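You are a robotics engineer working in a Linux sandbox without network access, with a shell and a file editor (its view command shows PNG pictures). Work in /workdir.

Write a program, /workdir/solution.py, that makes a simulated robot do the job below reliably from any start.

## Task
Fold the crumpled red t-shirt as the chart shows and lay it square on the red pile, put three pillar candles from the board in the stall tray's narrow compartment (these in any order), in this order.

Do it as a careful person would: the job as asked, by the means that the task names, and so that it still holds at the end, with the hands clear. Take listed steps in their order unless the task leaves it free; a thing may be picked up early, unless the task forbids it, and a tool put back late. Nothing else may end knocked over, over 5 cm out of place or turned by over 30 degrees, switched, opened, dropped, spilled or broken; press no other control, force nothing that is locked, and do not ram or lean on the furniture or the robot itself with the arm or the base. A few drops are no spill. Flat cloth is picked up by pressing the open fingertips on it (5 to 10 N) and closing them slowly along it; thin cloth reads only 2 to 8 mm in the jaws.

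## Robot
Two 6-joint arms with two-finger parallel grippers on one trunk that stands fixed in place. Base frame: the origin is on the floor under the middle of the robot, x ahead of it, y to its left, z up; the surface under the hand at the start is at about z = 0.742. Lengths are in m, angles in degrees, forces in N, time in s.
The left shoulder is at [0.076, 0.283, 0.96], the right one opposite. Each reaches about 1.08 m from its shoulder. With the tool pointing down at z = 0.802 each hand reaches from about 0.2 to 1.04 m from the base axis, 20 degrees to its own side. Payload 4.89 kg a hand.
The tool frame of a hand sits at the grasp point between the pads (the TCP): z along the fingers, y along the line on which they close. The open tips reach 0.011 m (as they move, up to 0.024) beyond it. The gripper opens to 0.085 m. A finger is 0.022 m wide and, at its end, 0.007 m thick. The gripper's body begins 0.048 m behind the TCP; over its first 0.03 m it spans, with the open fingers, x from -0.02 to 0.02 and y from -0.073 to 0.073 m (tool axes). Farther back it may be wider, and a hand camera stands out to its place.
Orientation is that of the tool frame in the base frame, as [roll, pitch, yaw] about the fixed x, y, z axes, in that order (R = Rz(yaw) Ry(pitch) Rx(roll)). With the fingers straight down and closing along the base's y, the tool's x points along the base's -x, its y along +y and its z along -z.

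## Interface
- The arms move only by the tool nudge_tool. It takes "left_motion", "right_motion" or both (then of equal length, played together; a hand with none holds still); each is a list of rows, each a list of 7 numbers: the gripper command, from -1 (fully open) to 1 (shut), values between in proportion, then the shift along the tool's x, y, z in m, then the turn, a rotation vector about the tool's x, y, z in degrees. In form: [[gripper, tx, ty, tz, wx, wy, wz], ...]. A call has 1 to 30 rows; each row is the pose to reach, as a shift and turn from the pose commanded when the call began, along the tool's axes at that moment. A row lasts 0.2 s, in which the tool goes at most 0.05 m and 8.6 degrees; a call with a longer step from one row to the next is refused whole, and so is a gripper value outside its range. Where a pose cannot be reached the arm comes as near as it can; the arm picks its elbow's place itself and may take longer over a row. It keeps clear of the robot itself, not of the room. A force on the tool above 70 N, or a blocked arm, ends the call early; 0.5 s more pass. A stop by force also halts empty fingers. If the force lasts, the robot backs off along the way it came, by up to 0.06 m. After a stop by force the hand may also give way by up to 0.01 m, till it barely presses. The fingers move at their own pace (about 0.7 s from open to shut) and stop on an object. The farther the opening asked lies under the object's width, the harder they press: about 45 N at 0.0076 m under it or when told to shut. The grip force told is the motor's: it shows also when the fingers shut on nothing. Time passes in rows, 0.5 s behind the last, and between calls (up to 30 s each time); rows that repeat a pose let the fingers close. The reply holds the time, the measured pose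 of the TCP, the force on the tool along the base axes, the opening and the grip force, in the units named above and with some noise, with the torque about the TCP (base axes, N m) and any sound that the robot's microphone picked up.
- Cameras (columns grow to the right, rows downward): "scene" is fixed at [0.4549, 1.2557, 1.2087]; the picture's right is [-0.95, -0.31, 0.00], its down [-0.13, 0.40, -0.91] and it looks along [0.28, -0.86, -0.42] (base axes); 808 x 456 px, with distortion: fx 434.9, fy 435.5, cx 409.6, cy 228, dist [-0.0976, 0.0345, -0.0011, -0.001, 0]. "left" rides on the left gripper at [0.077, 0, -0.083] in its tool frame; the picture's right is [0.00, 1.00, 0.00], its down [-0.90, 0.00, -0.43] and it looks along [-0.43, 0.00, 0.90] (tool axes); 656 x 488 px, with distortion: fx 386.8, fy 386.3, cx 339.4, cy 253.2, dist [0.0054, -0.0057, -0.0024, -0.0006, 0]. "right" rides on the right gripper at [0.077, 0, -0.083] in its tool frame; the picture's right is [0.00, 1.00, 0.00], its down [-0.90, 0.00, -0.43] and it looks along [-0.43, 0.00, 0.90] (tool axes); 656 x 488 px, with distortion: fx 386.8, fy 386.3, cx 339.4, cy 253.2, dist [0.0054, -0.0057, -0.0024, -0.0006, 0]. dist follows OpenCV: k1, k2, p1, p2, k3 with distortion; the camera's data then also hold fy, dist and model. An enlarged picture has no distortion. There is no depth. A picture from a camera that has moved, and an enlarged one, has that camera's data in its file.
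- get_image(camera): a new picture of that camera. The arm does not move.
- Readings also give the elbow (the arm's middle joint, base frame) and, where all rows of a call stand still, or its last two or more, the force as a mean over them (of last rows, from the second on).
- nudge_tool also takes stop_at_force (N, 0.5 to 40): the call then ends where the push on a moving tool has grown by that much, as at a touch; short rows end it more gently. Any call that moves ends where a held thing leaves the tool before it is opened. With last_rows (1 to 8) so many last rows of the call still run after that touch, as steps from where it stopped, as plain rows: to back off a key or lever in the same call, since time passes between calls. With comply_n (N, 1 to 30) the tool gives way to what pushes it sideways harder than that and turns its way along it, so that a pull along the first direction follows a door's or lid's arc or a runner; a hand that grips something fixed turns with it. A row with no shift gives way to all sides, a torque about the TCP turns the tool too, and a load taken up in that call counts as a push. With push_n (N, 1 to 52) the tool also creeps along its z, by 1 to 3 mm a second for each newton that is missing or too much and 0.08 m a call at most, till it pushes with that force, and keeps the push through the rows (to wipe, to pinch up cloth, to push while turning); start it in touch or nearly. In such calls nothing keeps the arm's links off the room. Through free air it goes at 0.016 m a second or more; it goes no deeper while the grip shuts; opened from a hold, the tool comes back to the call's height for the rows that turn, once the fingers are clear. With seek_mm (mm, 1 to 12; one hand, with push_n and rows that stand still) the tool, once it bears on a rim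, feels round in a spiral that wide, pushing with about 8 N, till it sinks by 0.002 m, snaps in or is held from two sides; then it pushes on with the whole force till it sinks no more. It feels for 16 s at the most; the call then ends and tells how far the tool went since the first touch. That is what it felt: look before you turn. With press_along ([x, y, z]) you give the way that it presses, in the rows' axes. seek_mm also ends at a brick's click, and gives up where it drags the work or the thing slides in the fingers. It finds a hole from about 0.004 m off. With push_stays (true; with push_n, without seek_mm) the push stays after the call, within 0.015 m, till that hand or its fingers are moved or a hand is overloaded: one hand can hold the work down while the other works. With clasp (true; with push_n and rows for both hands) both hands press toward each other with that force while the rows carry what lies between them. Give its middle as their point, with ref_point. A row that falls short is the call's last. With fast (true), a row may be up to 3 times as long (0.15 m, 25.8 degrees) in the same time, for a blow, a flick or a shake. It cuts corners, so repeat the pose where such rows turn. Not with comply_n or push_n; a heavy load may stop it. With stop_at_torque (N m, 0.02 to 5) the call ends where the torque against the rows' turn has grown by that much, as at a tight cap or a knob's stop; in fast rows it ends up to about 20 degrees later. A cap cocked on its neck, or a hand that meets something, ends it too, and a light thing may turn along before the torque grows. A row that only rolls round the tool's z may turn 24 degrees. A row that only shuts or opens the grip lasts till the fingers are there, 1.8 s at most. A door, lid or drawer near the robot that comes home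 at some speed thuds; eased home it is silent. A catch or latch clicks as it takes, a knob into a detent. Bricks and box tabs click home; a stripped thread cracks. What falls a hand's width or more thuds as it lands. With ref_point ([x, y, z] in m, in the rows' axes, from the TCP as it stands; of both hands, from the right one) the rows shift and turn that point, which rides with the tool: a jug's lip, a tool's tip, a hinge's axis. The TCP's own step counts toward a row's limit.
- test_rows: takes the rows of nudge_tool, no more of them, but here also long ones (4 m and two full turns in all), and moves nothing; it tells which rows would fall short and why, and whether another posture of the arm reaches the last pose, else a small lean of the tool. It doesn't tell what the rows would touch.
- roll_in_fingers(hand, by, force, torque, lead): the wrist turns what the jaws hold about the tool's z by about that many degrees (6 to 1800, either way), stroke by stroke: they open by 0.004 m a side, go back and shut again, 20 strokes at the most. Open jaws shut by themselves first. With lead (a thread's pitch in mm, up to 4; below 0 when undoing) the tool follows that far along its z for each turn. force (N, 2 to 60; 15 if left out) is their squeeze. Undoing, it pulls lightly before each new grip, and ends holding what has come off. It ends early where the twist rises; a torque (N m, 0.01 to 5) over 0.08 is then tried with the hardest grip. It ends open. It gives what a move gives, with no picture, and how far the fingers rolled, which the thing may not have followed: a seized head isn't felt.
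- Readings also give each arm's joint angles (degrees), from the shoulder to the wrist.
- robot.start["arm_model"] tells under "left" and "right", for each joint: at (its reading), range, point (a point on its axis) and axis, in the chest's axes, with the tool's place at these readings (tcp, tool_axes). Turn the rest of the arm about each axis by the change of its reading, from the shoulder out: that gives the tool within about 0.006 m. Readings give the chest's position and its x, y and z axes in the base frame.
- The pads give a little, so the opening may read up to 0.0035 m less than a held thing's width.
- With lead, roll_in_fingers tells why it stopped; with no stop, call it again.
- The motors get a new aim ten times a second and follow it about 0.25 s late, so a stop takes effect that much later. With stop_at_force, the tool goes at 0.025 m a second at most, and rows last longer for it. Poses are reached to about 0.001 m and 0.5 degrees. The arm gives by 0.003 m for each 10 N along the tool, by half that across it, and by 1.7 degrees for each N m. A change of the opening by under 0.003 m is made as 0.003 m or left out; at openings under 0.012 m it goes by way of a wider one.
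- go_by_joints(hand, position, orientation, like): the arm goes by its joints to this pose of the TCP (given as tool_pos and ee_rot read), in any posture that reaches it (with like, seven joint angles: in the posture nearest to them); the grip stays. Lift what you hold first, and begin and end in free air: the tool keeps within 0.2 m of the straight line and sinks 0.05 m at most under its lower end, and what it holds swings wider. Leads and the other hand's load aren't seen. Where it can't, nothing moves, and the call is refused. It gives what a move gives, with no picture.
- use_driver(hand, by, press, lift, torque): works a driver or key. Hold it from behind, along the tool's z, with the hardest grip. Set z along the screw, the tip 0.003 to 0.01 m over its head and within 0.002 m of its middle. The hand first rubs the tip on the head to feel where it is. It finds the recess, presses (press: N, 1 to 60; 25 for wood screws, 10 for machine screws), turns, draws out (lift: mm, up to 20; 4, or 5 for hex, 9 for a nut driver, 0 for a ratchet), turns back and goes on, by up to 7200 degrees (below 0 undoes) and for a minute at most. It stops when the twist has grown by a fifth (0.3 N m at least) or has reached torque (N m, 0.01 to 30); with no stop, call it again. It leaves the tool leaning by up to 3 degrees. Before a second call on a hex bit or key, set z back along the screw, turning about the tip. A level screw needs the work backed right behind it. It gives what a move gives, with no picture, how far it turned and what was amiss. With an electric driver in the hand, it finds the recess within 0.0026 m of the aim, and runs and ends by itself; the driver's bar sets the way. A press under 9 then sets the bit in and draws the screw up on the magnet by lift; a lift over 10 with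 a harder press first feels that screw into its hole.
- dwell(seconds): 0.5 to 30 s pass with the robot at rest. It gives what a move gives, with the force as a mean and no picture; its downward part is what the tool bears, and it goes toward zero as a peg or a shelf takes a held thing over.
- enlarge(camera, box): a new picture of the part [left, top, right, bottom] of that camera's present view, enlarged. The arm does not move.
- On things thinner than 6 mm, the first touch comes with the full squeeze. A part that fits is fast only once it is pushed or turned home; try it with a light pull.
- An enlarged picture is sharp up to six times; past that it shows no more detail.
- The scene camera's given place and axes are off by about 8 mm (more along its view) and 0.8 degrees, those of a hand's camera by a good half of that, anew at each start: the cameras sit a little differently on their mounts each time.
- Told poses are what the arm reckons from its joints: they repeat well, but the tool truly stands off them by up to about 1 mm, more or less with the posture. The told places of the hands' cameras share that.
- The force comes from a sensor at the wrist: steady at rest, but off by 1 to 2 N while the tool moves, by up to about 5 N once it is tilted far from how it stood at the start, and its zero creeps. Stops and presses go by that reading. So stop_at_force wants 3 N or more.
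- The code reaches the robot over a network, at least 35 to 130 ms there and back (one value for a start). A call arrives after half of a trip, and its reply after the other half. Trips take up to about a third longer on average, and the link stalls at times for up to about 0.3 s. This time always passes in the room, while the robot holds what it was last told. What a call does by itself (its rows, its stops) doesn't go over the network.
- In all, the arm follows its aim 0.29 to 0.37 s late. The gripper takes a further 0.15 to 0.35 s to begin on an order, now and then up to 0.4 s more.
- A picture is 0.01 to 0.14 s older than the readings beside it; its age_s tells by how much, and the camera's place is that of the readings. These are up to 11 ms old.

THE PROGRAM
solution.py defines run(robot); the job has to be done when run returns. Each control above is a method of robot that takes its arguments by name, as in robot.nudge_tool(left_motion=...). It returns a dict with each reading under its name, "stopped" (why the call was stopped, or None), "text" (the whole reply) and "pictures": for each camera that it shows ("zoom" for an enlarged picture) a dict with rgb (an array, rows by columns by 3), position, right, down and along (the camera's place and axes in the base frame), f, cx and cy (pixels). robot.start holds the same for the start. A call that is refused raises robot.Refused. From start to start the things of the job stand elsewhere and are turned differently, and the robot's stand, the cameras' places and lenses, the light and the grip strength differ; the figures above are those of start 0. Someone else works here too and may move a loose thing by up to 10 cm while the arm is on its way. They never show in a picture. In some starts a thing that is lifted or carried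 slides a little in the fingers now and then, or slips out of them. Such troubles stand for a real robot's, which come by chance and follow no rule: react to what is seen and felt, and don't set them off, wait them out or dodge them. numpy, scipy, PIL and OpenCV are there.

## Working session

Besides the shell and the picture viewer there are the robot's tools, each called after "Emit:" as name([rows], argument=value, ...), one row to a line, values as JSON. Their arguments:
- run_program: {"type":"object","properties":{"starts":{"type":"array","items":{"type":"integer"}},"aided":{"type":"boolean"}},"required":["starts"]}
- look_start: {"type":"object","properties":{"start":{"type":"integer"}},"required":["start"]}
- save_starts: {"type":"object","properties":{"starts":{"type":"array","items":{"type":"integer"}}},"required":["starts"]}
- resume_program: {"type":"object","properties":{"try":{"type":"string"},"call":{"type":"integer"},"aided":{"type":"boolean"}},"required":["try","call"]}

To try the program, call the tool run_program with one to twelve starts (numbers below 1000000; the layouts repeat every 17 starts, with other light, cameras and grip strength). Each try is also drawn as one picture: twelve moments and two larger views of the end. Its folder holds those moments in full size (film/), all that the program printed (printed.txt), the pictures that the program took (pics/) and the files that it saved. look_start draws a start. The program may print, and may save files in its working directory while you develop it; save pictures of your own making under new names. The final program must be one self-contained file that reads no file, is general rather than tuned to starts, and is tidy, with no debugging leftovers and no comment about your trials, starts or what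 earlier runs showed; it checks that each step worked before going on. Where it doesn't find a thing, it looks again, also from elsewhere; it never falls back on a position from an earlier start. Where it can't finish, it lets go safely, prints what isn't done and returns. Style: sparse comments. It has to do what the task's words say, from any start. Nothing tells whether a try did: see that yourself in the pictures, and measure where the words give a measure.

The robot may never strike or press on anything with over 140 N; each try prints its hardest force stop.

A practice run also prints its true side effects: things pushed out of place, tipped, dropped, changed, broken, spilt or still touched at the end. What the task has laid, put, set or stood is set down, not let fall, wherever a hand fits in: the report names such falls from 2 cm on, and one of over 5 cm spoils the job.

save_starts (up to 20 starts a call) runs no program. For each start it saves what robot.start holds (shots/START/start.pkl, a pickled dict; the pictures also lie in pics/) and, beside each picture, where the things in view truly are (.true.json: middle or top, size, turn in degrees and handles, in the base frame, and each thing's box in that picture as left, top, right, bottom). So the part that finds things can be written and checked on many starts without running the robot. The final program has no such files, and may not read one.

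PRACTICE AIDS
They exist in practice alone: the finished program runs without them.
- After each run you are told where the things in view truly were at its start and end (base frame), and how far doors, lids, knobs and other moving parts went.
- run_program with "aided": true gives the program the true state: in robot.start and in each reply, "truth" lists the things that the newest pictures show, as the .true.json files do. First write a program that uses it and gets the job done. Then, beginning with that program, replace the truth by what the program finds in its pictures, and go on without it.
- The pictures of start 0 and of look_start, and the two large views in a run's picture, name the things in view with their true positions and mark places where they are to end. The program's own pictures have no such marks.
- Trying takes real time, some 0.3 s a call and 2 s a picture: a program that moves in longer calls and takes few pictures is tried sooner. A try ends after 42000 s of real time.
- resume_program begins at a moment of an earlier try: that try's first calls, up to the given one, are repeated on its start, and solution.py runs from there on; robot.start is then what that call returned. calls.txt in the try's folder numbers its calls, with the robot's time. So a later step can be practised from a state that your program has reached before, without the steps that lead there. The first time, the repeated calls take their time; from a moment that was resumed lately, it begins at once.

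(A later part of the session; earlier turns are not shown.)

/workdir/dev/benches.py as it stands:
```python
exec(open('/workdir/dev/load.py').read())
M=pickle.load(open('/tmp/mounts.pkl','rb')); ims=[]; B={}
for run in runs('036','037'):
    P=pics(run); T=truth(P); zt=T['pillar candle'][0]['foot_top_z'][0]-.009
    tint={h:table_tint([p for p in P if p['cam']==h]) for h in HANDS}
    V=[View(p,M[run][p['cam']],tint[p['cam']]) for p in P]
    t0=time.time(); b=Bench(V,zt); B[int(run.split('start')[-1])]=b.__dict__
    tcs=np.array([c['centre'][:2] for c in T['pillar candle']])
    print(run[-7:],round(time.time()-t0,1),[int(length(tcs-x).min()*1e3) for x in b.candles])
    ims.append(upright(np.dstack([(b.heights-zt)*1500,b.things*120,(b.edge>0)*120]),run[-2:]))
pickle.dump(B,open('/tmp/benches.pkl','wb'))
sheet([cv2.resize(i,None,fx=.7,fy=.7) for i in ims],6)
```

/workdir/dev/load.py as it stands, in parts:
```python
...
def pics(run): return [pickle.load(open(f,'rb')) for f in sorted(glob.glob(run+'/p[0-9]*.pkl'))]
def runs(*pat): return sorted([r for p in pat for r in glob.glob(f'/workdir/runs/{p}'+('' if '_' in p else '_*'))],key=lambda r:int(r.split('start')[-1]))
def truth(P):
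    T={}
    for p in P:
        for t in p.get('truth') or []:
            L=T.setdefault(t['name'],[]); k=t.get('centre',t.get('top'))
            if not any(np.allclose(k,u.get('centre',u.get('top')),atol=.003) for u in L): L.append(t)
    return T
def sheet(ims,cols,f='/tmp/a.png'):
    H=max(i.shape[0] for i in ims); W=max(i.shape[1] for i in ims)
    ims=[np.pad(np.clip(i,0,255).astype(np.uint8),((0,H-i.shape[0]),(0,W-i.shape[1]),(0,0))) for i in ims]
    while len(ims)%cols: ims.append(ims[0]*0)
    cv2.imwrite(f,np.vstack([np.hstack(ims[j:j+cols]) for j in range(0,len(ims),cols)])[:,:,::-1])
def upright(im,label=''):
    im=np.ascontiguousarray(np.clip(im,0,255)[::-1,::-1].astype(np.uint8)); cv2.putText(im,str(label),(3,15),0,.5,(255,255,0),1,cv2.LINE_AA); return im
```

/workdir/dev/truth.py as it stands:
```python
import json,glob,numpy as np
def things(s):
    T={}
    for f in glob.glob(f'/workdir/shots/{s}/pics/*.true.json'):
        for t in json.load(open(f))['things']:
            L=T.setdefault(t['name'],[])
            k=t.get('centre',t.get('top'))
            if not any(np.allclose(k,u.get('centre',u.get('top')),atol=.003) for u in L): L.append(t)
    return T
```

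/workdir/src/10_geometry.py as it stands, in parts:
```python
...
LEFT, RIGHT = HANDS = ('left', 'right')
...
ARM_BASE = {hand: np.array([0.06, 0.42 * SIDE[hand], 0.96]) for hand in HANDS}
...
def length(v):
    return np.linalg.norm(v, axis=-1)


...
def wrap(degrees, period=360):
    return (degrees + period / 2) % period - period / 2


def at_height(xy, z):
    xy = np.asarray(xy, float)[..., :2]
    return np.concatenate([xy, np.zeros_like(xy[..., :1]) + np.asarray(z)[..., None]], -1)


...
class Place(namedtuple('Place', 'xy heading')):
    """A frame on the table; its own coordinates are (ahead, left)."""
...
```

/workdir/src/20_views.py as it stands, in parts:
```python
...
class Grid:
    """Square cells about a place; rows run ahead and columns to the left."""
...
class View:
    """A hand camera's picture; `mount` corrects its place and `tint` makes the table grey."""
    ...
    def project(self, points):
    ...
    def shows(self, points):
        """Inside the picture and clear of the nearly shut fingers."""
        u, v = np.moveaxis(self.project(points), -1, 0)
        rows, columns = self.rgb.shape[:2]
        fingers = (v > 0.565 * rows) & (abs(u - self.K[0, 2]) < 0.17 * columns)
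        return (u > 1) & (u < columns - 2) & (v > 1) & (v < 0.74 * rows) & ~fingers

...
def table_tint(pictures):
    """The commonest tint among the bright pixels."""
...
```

```bash
cd /workdir && cat dev/base.py; cat dev/plans.py; ls /tmp/*.pkl; ls runs/036_start0 runs/036_start0/film; python3 dev/benches.py
```

```text
import time, pickle
import numpy as np, cv2
from scipy.spatial.transform import Rotation as Rot
from geo import *
np.set_printoptions(precision=3, suppress=True, linewidth=200)
HANDS=('left','right')
UP=np.array([0,0,1.])
BASE={'left':np.array([.06,.42,.96]),'right':np.array([.06,-.42,.96])}
def unit(v):
    v=np.asarray(v,float); return v/(np.linalg.norm(v)+1e-12)
def down(yaw=0, lean=0, toward=0):
    """fingers down; yaw: camera looks along that azimuth; tips lean toward azimuth"""
    R=Rot.from_euler('z',yaw,degrees=True).as_matrix()@np.diag([-1.,1,-1])
    a=np.radians(toward)
    return Rot.from_rotvec(np.radians(lean)*np.array([np.sin(a),-np.cos(a),0])).as_matrix()@R
CAM_P=np.array([.077,0,-.083]); CAM_R=np.array([[0,1,0],[-.9033,0,-.4289],[-.4289,0,.9033]]).T
def cam_pose(eye,target,downhint):
    a=unit(np.array(target,float)-eye); d=unit(downhint-a*(a@np.array(downhint,float))); r=np.cross(d,a)
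    R=np.stack([r,d,a],1)@CAM_R.T
    R=Rot.from_matrix(R).as_matrix()
    return np.array(eye)-R@CAM_P,R
def gcmd(w): return float(np.clip(1-2*w/.085,-1,1))
class Bot:
    def __init__(s,robot):
        s.r=robot; s.last=robot.start
        if 'left_tool_pos' not in s.last: s.last=robot.dwell(seconds=.5)
        s.p={}; s.R={}; s.w={}
        for h in HANDS:
            s.sync(h); s.w[h]=0 if s.last[h+'_finger_force']>5 else s.last[h+'_gripper_width']
        s.n=0; s.t0=time.time(); s.truth={}
        s.note(robot.start)
    def note(s,r):
        for t in r.get('truth') or []: s.truth[t['name']]=t
    def sync(s,h):
        s.p[h]=np.array(s.last[h+'_tool_pos']); s.R[h]=Rot.from_euler('xyz',s.last[h+'_ee_rot'],degrees=True).as_matrix()
    def pos(s,h): return np.array(s.last[h+'_tool_pos'])
    def say(s,tag,hs=HANDS):
        L=s.last
        print(f"[{tag}] t={L['time']} real={time.time()-s.t0:.0f} stop={L['stopped']}", *[f"{h[0]}: p={L[h+'_tool_pos']} F={L.get(h+'_mean force',L[h+'_ft_force'])} w={L[h+'_gripper_width']} g={L[h+'_finger_force']}" for h in hs], [l for l in L['text'].split('\n') if not l.startswith(('time','left_','right_','chest','left joints','right joints'))],flush=True)
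    def play(s,tr,**kw):
        """tr: hand -> list of (p,R,w), one a row"""
        n=len(next(iter(tr.values())))
        for i in range(0,n,30):
            a={}
            for h,t in tr.items():
                a[h+'_motion']=[[gcmd(w),*map(float,s.R[h].T@(p-s.p[h])),*map(float,Rot.from_matrix(s.R[h].T@R).as_rotvec(degrees=True))] for p,R,w in t[i:i+30]]
            s.last=s.r.nudge_tool(**a,**kw)
            for h,t in tr.items():
                s.p[h],s.R[h],s.w[h]=t[i:i+30][-1]
                if s.last['stopped'] or 'push_n' in kw or np.linalg.norm(s.last[h+'_ft_force'])<4 or np.linalg.norm(s.p[h]-s.pos(h))>.01: s.sync(h)
            if s.last['stopped']: break
        s.say('move',tuple(tr))
        return s.last
    def rows(s,*steps,v=.2,turn=40):
        """steps: dict hand->(p,R,w) (None keeps); optional 'n' rows,'v'"""
        hs=[h for h in HANDS if any(h in st for st in steps)]
        cur={h:(s.p[h],s.R[h],s.w[h]) for h in hs}; tr={h:[] for h in hs}
        for st in steps:
            nx={h:tuple(c if x is None else x for c,x in zip(cur[h],(tuple(st.get(h,()))+(None,)*3)[:3])) for h in hs}
            nx={h:(np.array(x[0],float),x[1],x[2]) for h,x in nx.items()}
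            rv={h:Rot.from_matrix(cur[h][1].T@nx[h][1]).as_rotvec() for h in hs}
            n=max([st.get('n',1)]+[int(np.ceil(max(np.linalg.norm(nx[h][0]-cur[h][0])/(st.get('v',v)*.2),np.degrees(np.linalg.norm(rv[h]))/(turn*.2)))) for h in hs])
            for k in range(1,n+1):
                f=k/n
                for h in hs: tr[h].append((cur[h][0]+f*(nx[h][0]-cur[h][0]),cur[h][1]@Rot.from_rotvec(f*rv[h]).as_matrix(),nx[h][2]))
            cur=nx
        return tr
    def move(s,*steps,v=.2,turn=40,**kw):
        return s.play(s.rows(*steps,v=v,turn=turn),**kw)
    def pic(s,c,tag=''):
        r=s.r.get_image(camera=c); s.note(r)
        p=r['pictures'][c]; s.n+=1
        pickle.dump(dict(p,truth=r.get('truth'),tag=tag),open(f'p{s.n:03d}.pkl','wb'))
        t=[t for t in r.get('truth') or [] if t['name']=='red t-shirt']
        print('pic',s.n,c,tag,t and {k:t[0].get(k) for k in('own_corners','neck','lies_open','top_z')})
        return p

SIDE={'left':1.,'right':-1.}
def ik(h,p,R):
    p=np.asarray(p,float); z=R[...,2]; W=p-.242*z-BASE[h]
    rho=np.hypot(W[...,0],W[...,1])
    az=np.arctan2(W[...,1],W[...,0])+SIDE[h]*np.arcsin(np.clip(.134/rho,-1,1))
    n=np.stack([-np.sin(az),np.cos(az),0*az],-1); e=np.stack([np.cos(az),np.sin(az),0*az],-1)
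    u=np.cross(z,n); sn=np.linalg.norm(u,axis=-1); u=u/sn[...,None]
    w1=W-.1*u
    r=(w1*e).sum(-1); d=np.hypot(r,w1[...,2])
    q7=np.degrees(np.arctan2((u*R[...,1]).sum(-1),-(u*R[...,0]).sum(-1)))
    return dict(az=np.degrees(az),margin=.817-d,r=r,q7=q7,sn=sn,d=d)
def azim(v): return np.degrees(np.arctan2(v[1],v[0]))
def fit(h,p,yaw,lean0=0):
    for lean in range(lean0,80,5):
        R=down(yaw,lean,azim(np.array(p)-BASE[h]))
        if ik(h,p,R)['margin']>.012: break
    return np.array(p,float),R
def near(a,ref,per=180): return a+per*round((ref-a)/per)
import sys
def quiet(): sys.stdout=open('log.txt','w',buffering=1)

def pinch(b,zt,G,w=.035,F=6):
    """G: hand -> (xy,yaw) or (xy,R)"""
    P={h:(fit(h,[g[0],g[1],zt+.08],y) if np.ndim(y)==0 else (np.array([g[0],g[1],zt+.08]),y)) for h,(g,y) in G.items()}
    b.move({h:(p,R,w) for h,(p,R) in P.items()},{h:([p[0],p[1],zt+.026],) for h,(p,R) in P.items()})
    b.move(dict({h:() for h in P},n=3),push_n=F)
    b.move(dict({h:(None,None,0) for h in P},n=2),push_n=F)
def own(b): return np.array(b.truth['red t-shirt']['own_corners'])
def release(b,hs,w=.03):
    b.move({h:(None,None,w) for h in hs},dict({h:(b.p[h]+[0,0,.03],) for h in hs},v=.08),{h:(b.p[h]+[0,0,.12],None,.085) for h in hs})
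def top(b,c,zt,tag='top',h='right'):
    o='left' if h=='right' else 'right'
    b.move({o:([.5,.5*SIDE[o],1.0],down(0),.085),h:cam_pose(np.array([c[0]-.1,c[1]+.05*SIDE[h],1.24]),[c[0]+.02,c[1],zt],[1,0,0])+(.085,)},v=.24)
    return b.pic(h,tag)
def save_ortho(b,pic,z,box,tag,res=.001):
    b.n+=1
    pickle.dump(dict(rgb=ortho(pic,z,*box,res),tag='ortho '+tag,box=box),open(f'p{b.n:03d}.pkl','wb'))
def look(b,tag,h='left',zt=.7445):
    o='left' if h=='right' else 'right'
    b.move({o:([.5,.4*SIDE[o],1.2],down(0)),h:cam_pose(np.array([.5,.1,1.27]),[.58,.08,zt],[1,0,0])+(.085,)},v=.24)
    p=b.pic(h,tag); save_ortho(b,p,zt+.003,(.3,.9,-.25,.55),tag); return p
def redmask(rgb):
    f=rgb.astype(float); return ((f[...,0]>1.6*f[...,1])&(f[...,0]>1.6*f[...,2])&(f[...,0]>30)).astype(np.uint8)
def outline(p,zt,seed):
    o=ortho(p,zt+.003,.3,.9,-.25,.55,.001); m=redmask(o)
    cs=cv2.findContours(m,0,1)[0]
    cs=[np.stack([.9-c[:,0,1]*.001,.55-c[:,0,0]*.001],1) for c in cs if len(c)>200]
    return min(cs,key=lambda c:np.linalg.norm(c.mean(0)-seed))

def arc(h,a,c,zt,yaw,H,lean0,lean1,toward,n=10,z1=.012):
    a=np.array(a[:2],float); c=np.array(c[:2],float); out=[]
    for k in range(1,n+1):
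        t=k/n; f=(1-np.cos(np.pi*t))/2
        out.append({h:([*(a+f*(c-a)),zt+.024+H*np.sin(np.pi*t)+z1*f],down(yaw,lean0+(lean1-lean0)*t,toward))})
    return out
def zipsteps(*ls): return [{k:v for d in ds for k,v in d.items()} for ds in zip(*ls)]
def zoom(b,tag,box=(250,170,650,420)):
    p=b.r.enlarge(camera='scene',box=list(box))['pictures']['zoom']; b.n+=1
    pickle.dump(dict(p,tag=tag),open(f'p{b.n:03d}.pkl','wb'))

def hinge(h,a,y0,zt,yaw,n=12,hs=.85,z1=.010,short=.008,lean1=0):
    """fold about the line y=y0"""
    r=y0-a[1]; sg=np.sign(r); out=[]
    x0=down(yaw)[:,0]
    for k in range(1,n+1):
        t=k/n; th=np.pi*t
        x=Rot.from_rotvec([-sg*th,0,0]).as_matrix()@x0; x[2]*=.4; x=unit(x)
        zz=np.array([0,-sg*np.tan(np.radians(lean1*t)),-1]); z=unit(zz-x*(x@zz)); R=np.stack([x,np.cross(z,x),z],1)
        out.append({h:([a[0],y0-r*np.cos(th)-sg*short*t,zt+.024+abs(r)*hs*np.sin(th)+z1*t],R)})
    return out
def letgo(b,hs,w=.02,d=(0,0)):
    b.move({h:(None,None,w) for h in hs},dict({h:(b.p[h]+[d[0],d[1],.035],) for h in hs},v=.08),{h:(b.p[h]+[d[0],d[1],.14],) for h in hs})

def ok(b,*steps):
    tr=b.rows(*steps,v=2,turn=400)
    r=b.r.test_rows(**{h+'_motion':[[gcmd(w),*map(float,b.R[h].T@(p-b.p[h])),*map(float,Rot.from_matrix(b.R[h].T@R).as_rotvec(degrees=True))] for p,R,w in t] for h,t in tr.items()})
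    print(r['text'][:300]); return not any('short' in k for k in r)
def tilt(h,lean,splay=0):
    return Rot.from_euler('y',-lean,degrees=True).as_matrix()@down(-90*SIDE[h],splay,-90*SIDE[h])
def tips(x,yc,z,half,lean,w=None,splay=6,**kw):
    d={}
    for h in HANDS:
        R=tilt(h,lean,splay); d[h]=(np.array([x,yc+SIDE[h]*half,z])-.024*R[:,2],R,w)
    return dict(d,**kw)
import sys; sys.path.insert(0,'/workdir/dev')
from truth import *
from geo import *
import pickle
ims=[]
X0,X1,Y0,Y1,res=.0,1.45,-.75,1.15,.003
def px(p): return (int((Y1-p[1])/res),int((X1-p[0])/res))
for s in map(int,sys.argv[1:]):
    st=pickle.load(open(f'/workdir/shots/{s}/start.pkl','rb'))
    T=things(s); zt=T['pillar candle'][0]['foot_top_z'][0]-.009
    im=ortho(st['pictures']['scene'],zt,X0,X1,Y0,Y1,res)[:,:,::-1].copy()
    for k,v in T.items():
        for t in v:
            if 'size' in t:
                c=np.array(t.get('centre',t.get('top')))[:2]; a=np.radians(t['yaw']); R=np.array([[np.cos(a),-np.sin(a)],[np.sin(a),np.cos(a)]])
                P=[px(c+R@(np.array(q)*t['size'][:2]/2)) for q in((1,1),(1,-1),(-1,-1),(-1,1))]
                cv2.polylines(im,[np.array(P)],True,(0,255,255),1)
    for b,c in(((.06,.42),(0,255,0)),((.06,-.42),(255,128,0))):
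        for r in(.05,.927,1.05): cv2.circle(im,px(b),int(r/res),c,1)
    cv2.putText(im,str(s),(5,25),0,.9,(255,255,255),2)
    ims.append(im)
while len(ims)%3: ims.append(im*0)
cv2.imwrite('/tmp/a.png',np.vstack([np.hstack(ims[j:j+3]) for j in range(0,len(ims),3)]))
/tmp/arm.pkl
/tmp/arm2.pkl
/tmp/benches.pkl
/tmp/mounts.pkl
runs/036_start0:
calls.txt
film
film.png
log.txt
p001.pkl
p002.pkl
p003.pkl
p004.pkl
p005.pkl
p006.pkl
p007.pkl
p008.pkl
pics
printed.txt
solution.py

runs/036_start0/film:
00_0s.png
01_0s.png
02_8s.png
03_8s.png
04_8s.png
05_8s.png
06_13s.png
07_13s.png
08_13s.png
09_13s.png
10_13s.png
11_13s.png
_start0 3.6 [2, 1, 2, 548, 551]
_start1 3.3 [1, 1, 617, 2, 171]
_start2 3.3 [3, 1, 627, 1, 637]
_start3 3.3 [2, 1, 639, 1, 634, 211]
_start4 3.2 [1, 2, 602, 0, 600]
_start5 3.3 [2, 1, 2, 663, 635, 671]
_start6 3.3 [2, 2, 3, 701, 708]
_start7 3.3 [0, 539, 5, 545, 1]
_start8 3.2 [1, 1, 650, 1, 174]
_start9 3.4 [2, 2, 2, 576, 610, 617, 587]
start10 3.4 [1, 0, 1, 615, 617]
start11 3.4 [2, 3, 581, 2, 589]
start12 3.5 [7, 706, 0]
start13 3.4 [2, 591, 2, 2, 592]
start14 3.5 [9, 645, 3, 2, 647]
start15 3.5 [2, 578, 2, 2, 585]
start16 3.5 [699, 0, 0, 0]
```

View /tmp/a.png

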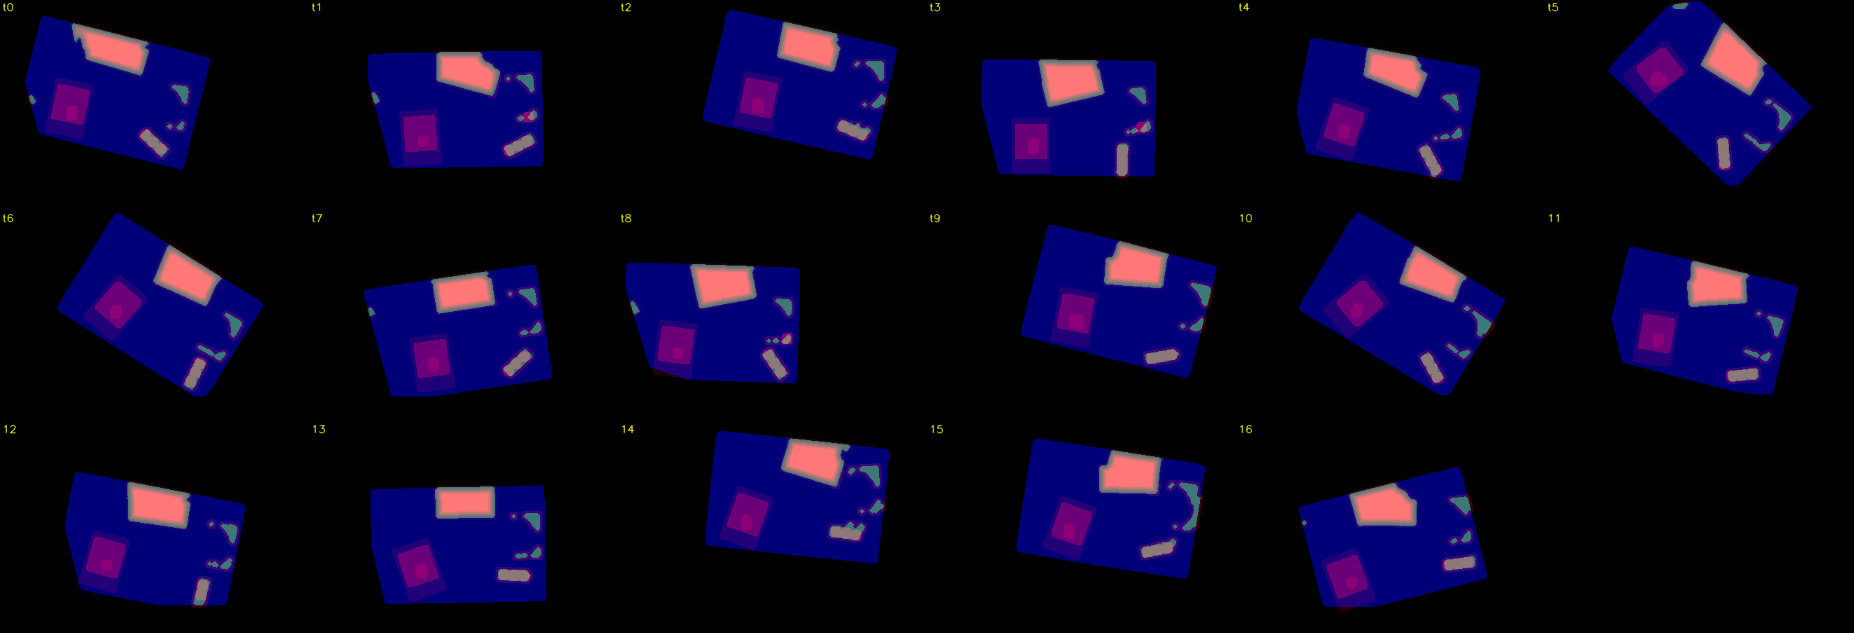

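View /workdir/start0/pics/000_scene.png

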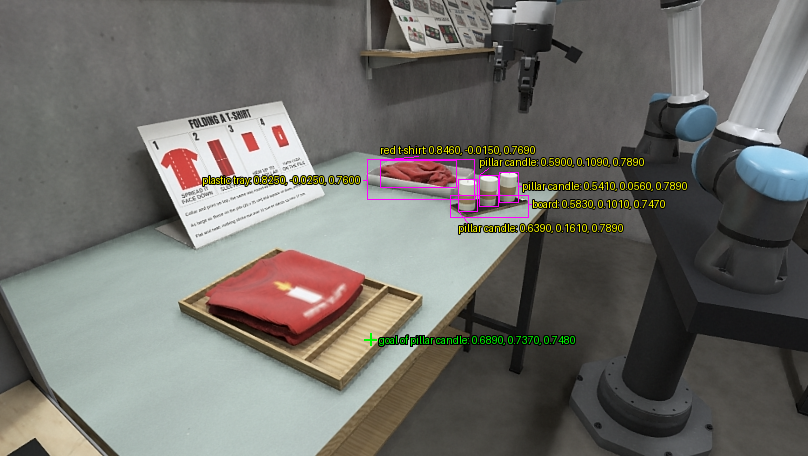

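```bash
cd /workdir && cat > /tmp/t.py <<'E'
exec(open('/workdir/dev/load.py').read())
M=pickle.load(open('/tmp/mounts.pkl','rb')); ims=[]
for run in runs('036','037'):
    k=int(run.split('start')[-1])
    if k not in (0,5,8,2,6,14): continue
    P=pics(run); T=truth(P); zt=T['pillar candle'][0]['foot_top_z'][0]-.009
    tint={h:table_tint([p for p in P if p['cam']==h]) for h in HANDS}
    V=[View(p,M[run][p['cam']],tint[p['cam']]) for p in P]
    g=Grid(Place(np.array([0.8, 0.2]), 0), 0.55, 0.75, 0.0025)
    st=[]
    for v in V:
        pts=at_height(g.xy,zt+.01); im=cv2.remap(v.rgb,v.project(pts).astype(np.float32),None,1).astype(float); im[~v.shows(pts)]=np.nan; st.append(im)
    im=np.nan_to_num(np.nanmedian(st,0))
    for h,c in((LEFT,(0,255,0)),(RIGHT,(0,100,255))):
        r=length(g.xy-ARM_BASE[h][:2])
        for R in(.35,.927,1.03): im[abs(r-R)<.0015]=c
    im[(abs(wrap(g.xy[...,0],.1))<.003)&(abs(wrap(g.xy[...,1],.1))<.003)]=(255,255,0)
    ims.append(upright(im,k))
sheet(ims,3)
E
python3 /tmp/t.py 2>/dev/null
```

```text
(no output)
```

View /tmp/a.png

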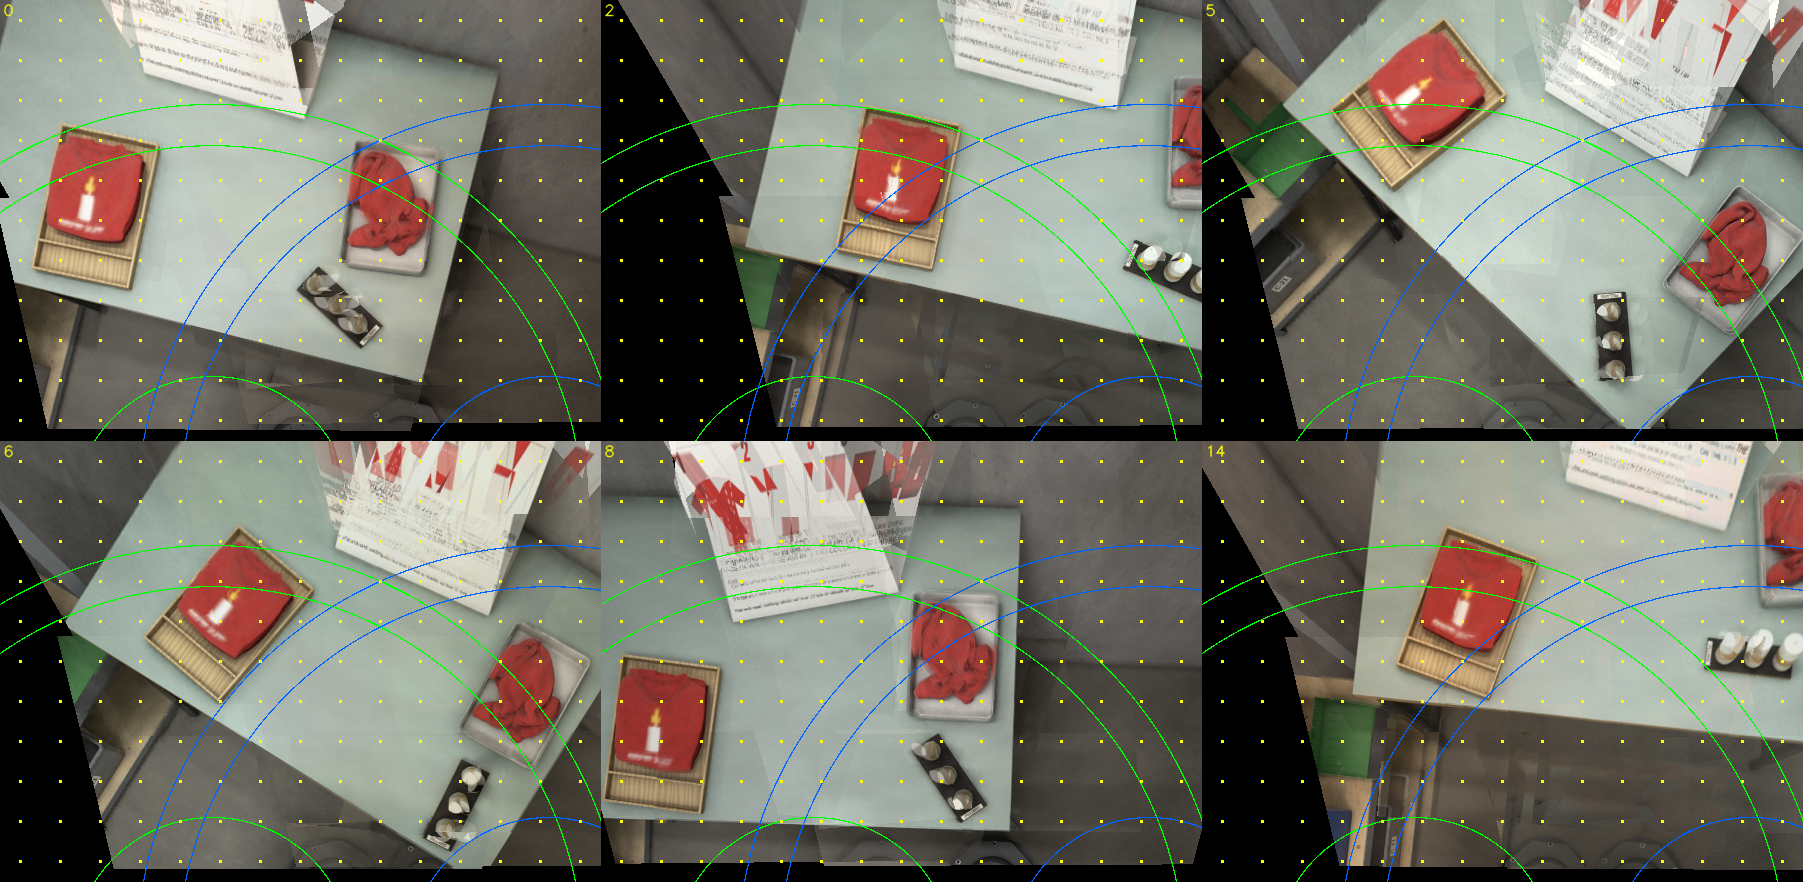

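```bash
cd /workdir && cat > /tmp/t.py <<'E'
exec(open('/workdir/dev/load.py').read())
for r in ('005','006','015','029','030','032'):
    for run in runs(r):
        print(run[-12:],[(i+1,p['tag']) for i,p in enumerate(pics(run))])
E
python3 /tmp/t.py; sed -n '/^def run/,$p' runs/006_start37/solution.py; sed -n '/^def run/,$p' runs/030_start37/solution.py;  sed -n '/^def run/,$p' runs/032_start37/solution.py; grep -n "def under" -A28 runs/030_start37/solution.py
```

```text
s/005_start3 [(1, ''), (2, ''), (3, ''), (4, ''), (5, ''), (6, ''), (7, ''), (8, '')]
/005_start20 [(1, ''), (2, ''), (3, ''), (4, ''), (5, ''), (6, ''), (7, ''), (8, ''), (9, '')]
/005_start37 [(1, ''), (2, ''), (3, ''), (4, ''), (5, ''), (6, ''), (7, ''), (8, '')]
s/006_start3 [(1, ''), (2, ''), (3, 'stretch'), (4, ''), (5, ''), (6, 'laid'), (7, ''), (8, '')]
/006_start20 [(1, ''), (2, '')]
/006_start37 [(1, ''), (2, ''), (3, 'stretch'), (4, ''), (5, ''), (6, 'laid'), (7, ''), (8, '')]
/015_start37 [(1, 'hang'), (2, 'half'), (3, 'laid'), (4, 'hang'), (5, 'half'), (6, 'laid'), (7, 'flat'), (8, 'ortho flat')]
/029_start37 [(1, 'apex'), (2, 'half'), (3, 'rel'), (4, 'side'), (5, 'ortho side')]
/030_start37 [(1, 'apex'), (2, 'rel'), (3, 'side'), (4, 'ortho side')]
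/032_start37 [(1, 'lift'), (2, 'hang'), (3, ''), (4, 'above'), (5, ''), (6, 'q1'), (7, 'laid'), (8, 'rel'), (9, 'top')]
def run(robot):
    quiet()
    k=int(os.getcwd().split('start')[-1])//17
    b=Bot(robot)
    s=b.truth['red t-shirt']; c=np.array(s['centre'])
    zt=b.truth['pillar candle']['foot_top_z'][0]-.009
    def own(): return np.array(b.truth['red t-shirt']['own_corners'])
    def pinch(h,g,yaw,w=.035,z0=0):
        p,R=fit(h,[g[0],g[1],zt+.11],yaw)
        b.move({h:(p,R,w)},{h:([g[0],g[1],zt+z0+.04],)})
        b.move({h:([g[0],g[1],zt+z0+.01],)},stop_at_force=4)
        b.move({h:(None,None,0),'n':4},{'n':1},push_n=6)
    g=own()[1]; g[:2]+=.015*unit((c-g)[:2])
    pinch('right',g,90,.04,.004)
    b.move({'right':([g[0],g[1],1.2],down(20,30,0))},{'right':([.62,.05,1.45],down(35,70,35))},v=.24)
    if b.last['right_gripper_width']<.001: return
    b.move({'left':([.52,.10,.92],down(-30,45,-30),.06)})
    b.pic('left')
    t=own(); t=t[t[:,2].argmin()]
    if t[2]<.8: return
    b.move({'left':(t+[0,0,.012],)},{'left':(None,None,0),'n':3},{'n':2})
    b.pic('left')
    if b.last['left_gripper_width']<.001: return
    def stretch(L,z,yaw):
        b.move({'left':([.62,.08+L/2-.04,z],down(-yaw,25,0)),'right':([.62,.08-L/2+.04,z],down(yaw,25,0))})
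        b.move({'left':([.62,.08+L/2+.01,z],),'right':([.62,.08-L/2-.01,z],)},stop_at_force=3)
        b.pic('scene','stretch');b.pic('left');b.pic('right')
        return b.p['left'][1]-b.p['right'][1]-.015
    def both(x,z,L,lean=None,yaw=0,yc=.08,ang=0,**kw):
        d=L/2*np.array([-np.sin(np.radians(ang)),np.cos(np.radians(ang)),0]); c=np.array([x,yc,z])
        if lean is None: return dict({'left':(c+d,),'right':(c-d,)},**kw)
        return dict({'left':(c+d,down(-yaw,lean,0)),'right':(c-d,down(yaw,lean,0))},**kw)
    L=stretch(.57,1.16,45)
    if k%3==1:
        b.move(both(.68,1.16,L,v=.7),both(.56,1.16,L,v=.7),both(.68,1.16,L,v=.7),both(.62,1.16,L,v=.7),fast=True)
        b.pic('scene','shaken')
    if k%3==2:
        b.move(both(.55,1.16,L,0,45))
        b.move(both(.8,1.1,L,25,45,v=.7),both(.66,.95,L,10,45,v=.7),both(.6,.88,L,0,45,v=.5),fast=True,turn=120)
    else:
        b.move(both(.8,1.1,L,25,45),both(.6,.88,L,0,45))
    b.pic('scene','laid')
    b.move({'left':([.42,.30,zt+.05],),'right':([.42+np.sqrt(L*L-.42**2),-.12,zt+.05],)})
    b.move({h:(None,None,.04) for h in HANDS},{h:(b.p[h]+[0,0,.1],None,.085) for h in HANDS},{'left':([.5,.45,1.0],),'right':cam_pose(np.array([.52,.0,1.25]),[.65,.08,zt],[1,0,0])})
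    b.pic('scene');b.pic('right')
def run(robot):
    quiet()
    b=Bot(robot); zt=.7445
    B=(270,130,580,350)
    def under(sg,G):
        pinch(b,zt,{h:(g,0) for h,g in G.items()},w=.032)
        def at(d,z,**kw): return dict({h:([g[0]+.003*SIDE[h],g[1]-sg*d,zt+.024+z],) for h,g in G.items()},**kw)
        b.move(at(.17,.18),{'n':2}); zoom(b,'apex',B)
        b.move(at(.17,.145),at(.08,.065),at(.04,.035),at(-.015,.006))
        b.move({h:(None,None,.014) for h in HANDS},at(-.04,.014,v=.08),at(-.04,.14)); zoom(b,'rel',B)
    b.move({'right':([.41,-.1,1.0],),'left':([.75,0.2,1.0],down(0))},{'right':([.41,.15,.88],)})
    under(1,{'left':(.79,.179),'right':(.41,.189)})
    look(b,'side')
def run(robot):
    quiet()
    b=Bot(robot); zt=.7445
    B=(220,60,560,320); L='left'
    G={'left':([.598,.19],-90),'right':([.596,.025],90)}
    b.move({'right':([.6,-.05,1.0],down(90)),'left':([.6,0.25,1.0],down(-90))})
    pinch(b,zt,{h:(g,down(y,3,y)) for h,(g,y) in G.items()},w=.046)
    half=.0835
    def both(x,y,z,lr=3,ll=0,tw=75,**kw):
        d={}
        for h in HANDS:
            p=np.array([x,y+SIDE[h]*half,zt+z]); R=down(-90,ll,0) if h=='left' else down(90,lr,tw)
            d[h]=(p-.024*R[:,2],R)
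        print({h:ik(h,*d[h])['margin'].round(3) for h in HANDS})
        return dict(d,**kw)
    b.move(both(.6,.107,.12)); zoom(b,'lift',B)
    b.move(both(.6,.107,.3),{'n':2}); zoom(b,'hang',B); b.pic('scene')
    b.move(both(.7,.3,.31,30),both(.735,.46,.30,60),{'n':2}); zoom(b,'above',B); b.pic('scene')
    b.move(both(.735,.46,.265,60),both(.65,.46,.24,50),both(.58,.46,.175,40,15,60)); zoom(b,'q1',B)
    b.move(both(.51,.46,.10,45,30,45),both(.485,.46,.065,50,35,40)); zoom(b,'laid',(250,140,450,260))
    b.move({h:(None,None,.02) for h in HANDS},both(.46,.46,.085,50,30,40,v=.08),both(.47,.46,.2,30,10,60))
    b.move({'right':([.5,-.4,1.2],down(0))}); zoom(b,'rel',(250,140,450,260))
    b.move({'left':cam_pose(np.array([.58,.46,1.2]),[.65,.46,zt],[1,0,0])+(.085,)})
    b.pic('left','top')
7:    def under(sg,G):
8-        pinch(b,zt,{h:(g,0) for h,g in G.items()},w=.032)
9-        def at(d,z,**kw): return dict({h:([g[0]+.003*SIDE[h],g[1]-sg*d,zt+.024+z],) for h,g in G.items()},**kw)
10-        b.move(at(.17,.18),{'n':2}); zoom(b,'apex',B)
11-        b.move(at(.17,.145),at(.08,.065),at(.04,.035),at(-.015,.006))
12-        b.move({h:(None,None,.014) for h in HANDS},at(-.04,.014,v=.08),at(-.04,.14)); zoom(b,'rel',B)
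13-    b.move({'right':([.41,-.1,1.0],),'left':([.75,0.2,1.0],down(0))},{'right':([.41,.15,.88],)})
14-    under(1,{'left':(.79,.179),'right':(.41,.189)})
15-    look(b,'side')
```

```bash
cd /workdir && cat > /tmp/t.py <<'E'
exec(open('/workdir/dev/load.py').read())
L=[('006_start3',8),('006_start37',8),('015_start37',8),('029_start37',5),('030_start37',4),('032_start37',9)]
ims=[]
for r,i in L:
    im=pics('/workdir/runs/'+r)[i-1]['rgb']; ims.append(cv2.resize(im,(600,450)))
sheet(ims,3)
E
python3 /tmp/t.py; sed -n '/^def run/,$p' runs/015_start37/solution.py;  sed -n '/^def run/,$p' runs/033_start37/solution.py
```

```text
def run(robot):
    quiet()
    b=Bot(robot); zt=.7445
    gl=np.array([.777,.112+.14,0]); gr=np.array([.779,.112-.14,0])
    pinch(b,zt,{'right':(gr,90-15),'left':(gl,-90+15)},w=.03)
    if min(b.last[h+'_gripper_width'] for h in HANDS)<.0008: return
    L=np.linalg.norm(gr-gl)+.003; print('L',L)
    def both(x,z,lean=0,yc=.10,tw=15,**kw):
        d=np.array([0,L/2,0]); c=np.array([x,yc,z+zt+.024])
        return dict({'left':(c+d,down(-90+tw,lean,0)),'right':(c-d,down(90-tw,lean,0))},**kw)
    for tw in (15,-25):
        b.move(both(.6,.2,10,tw=tw),both(.4,.48,20,tw=tw),both(.35,.47,20,tw=tw),{'n':3})
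        b.pic('scene','hang')
        b.move(both(.62,.18,20,tw=tw))
        b.pic('scene','half')
        b.move(both(.785,.012,25,tw=tw))
        b.pic('scene','laid')
    release(b,HANDS)
    look(b,'flat')
def run(robot):
    quiet()
    b=Bot(robot); zt=.7445; L='left'
    def tr(tag):
        r=robot.get_image(camera='scene')
        print(tag,[(t['name'],t.get('centre',t.get('top')),t.get('yaw'),t.get('tilt')) for t in r['truth'] if t['name'] not in('board','plastic tray')])
    g=np.array([.384,.4575,zt+.008+.024])
    b.move({L:(g+[0,0,.1],down(90),.035)}); b.pic(L,'pre')
    b.move({L:(g,)},{L:(None,None,0)},{'n':2}); b.pic(L,'grip'); tr('grip')
    b.move({L:(g+[0,-.2,0],)},v=.1); tr('moved'); b.pic(L,'moved')
    b.move({L:(g+[-.06,-.2,0],down(60))},v=.1,turn=20); tr('turned'); b.pic('scene','turned')
    b.move({L:(g,down(90))},v=.1,turn=20); tr('back')
    b.move({L:(None,None,.035)},{L:(g+[0,0,.1],)},{L:([.5,.6,1.1],)}); tr('free')
    R='right'
    for c,y,lean in(((.53,-.194),.53,35),((.458,-.192),.458,25),((.386,-.19),.386,0)):
        c=np.array([*c,zt+.009+.055]); Rg=down(0,lean,0) if 0 else down(10,lean,10)
        b.move({R:(c+[0,0,.14],Rg,.075)}); b.pic(R,'pre')
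        b.move({R:(c-.06*Rg[:,2],)},{R:(c,)},{R:(None,None,.042)},{'n':2})
        t=np.array([.419,y,zt+.006+.055]); Rp=down(55,lean,55)
        b.move({R:(c+[0,0,.12],)},{R:(t+[0,0,.11],Rp)},{R:(t+[0,0,.012],)}); b.pic(R,'over')
        b.move({R:(t-[0,0,.006],)},stop_at_force=4)
        b.move({R:(None,None,.06)},{'n':2},{R:(b.p[R]+[0,0,.12],)}); tr('candle')
    b.move({R:([.5,-.2,1.1],down(0))}); zoom(b,'end',(230,140,450,280))
```

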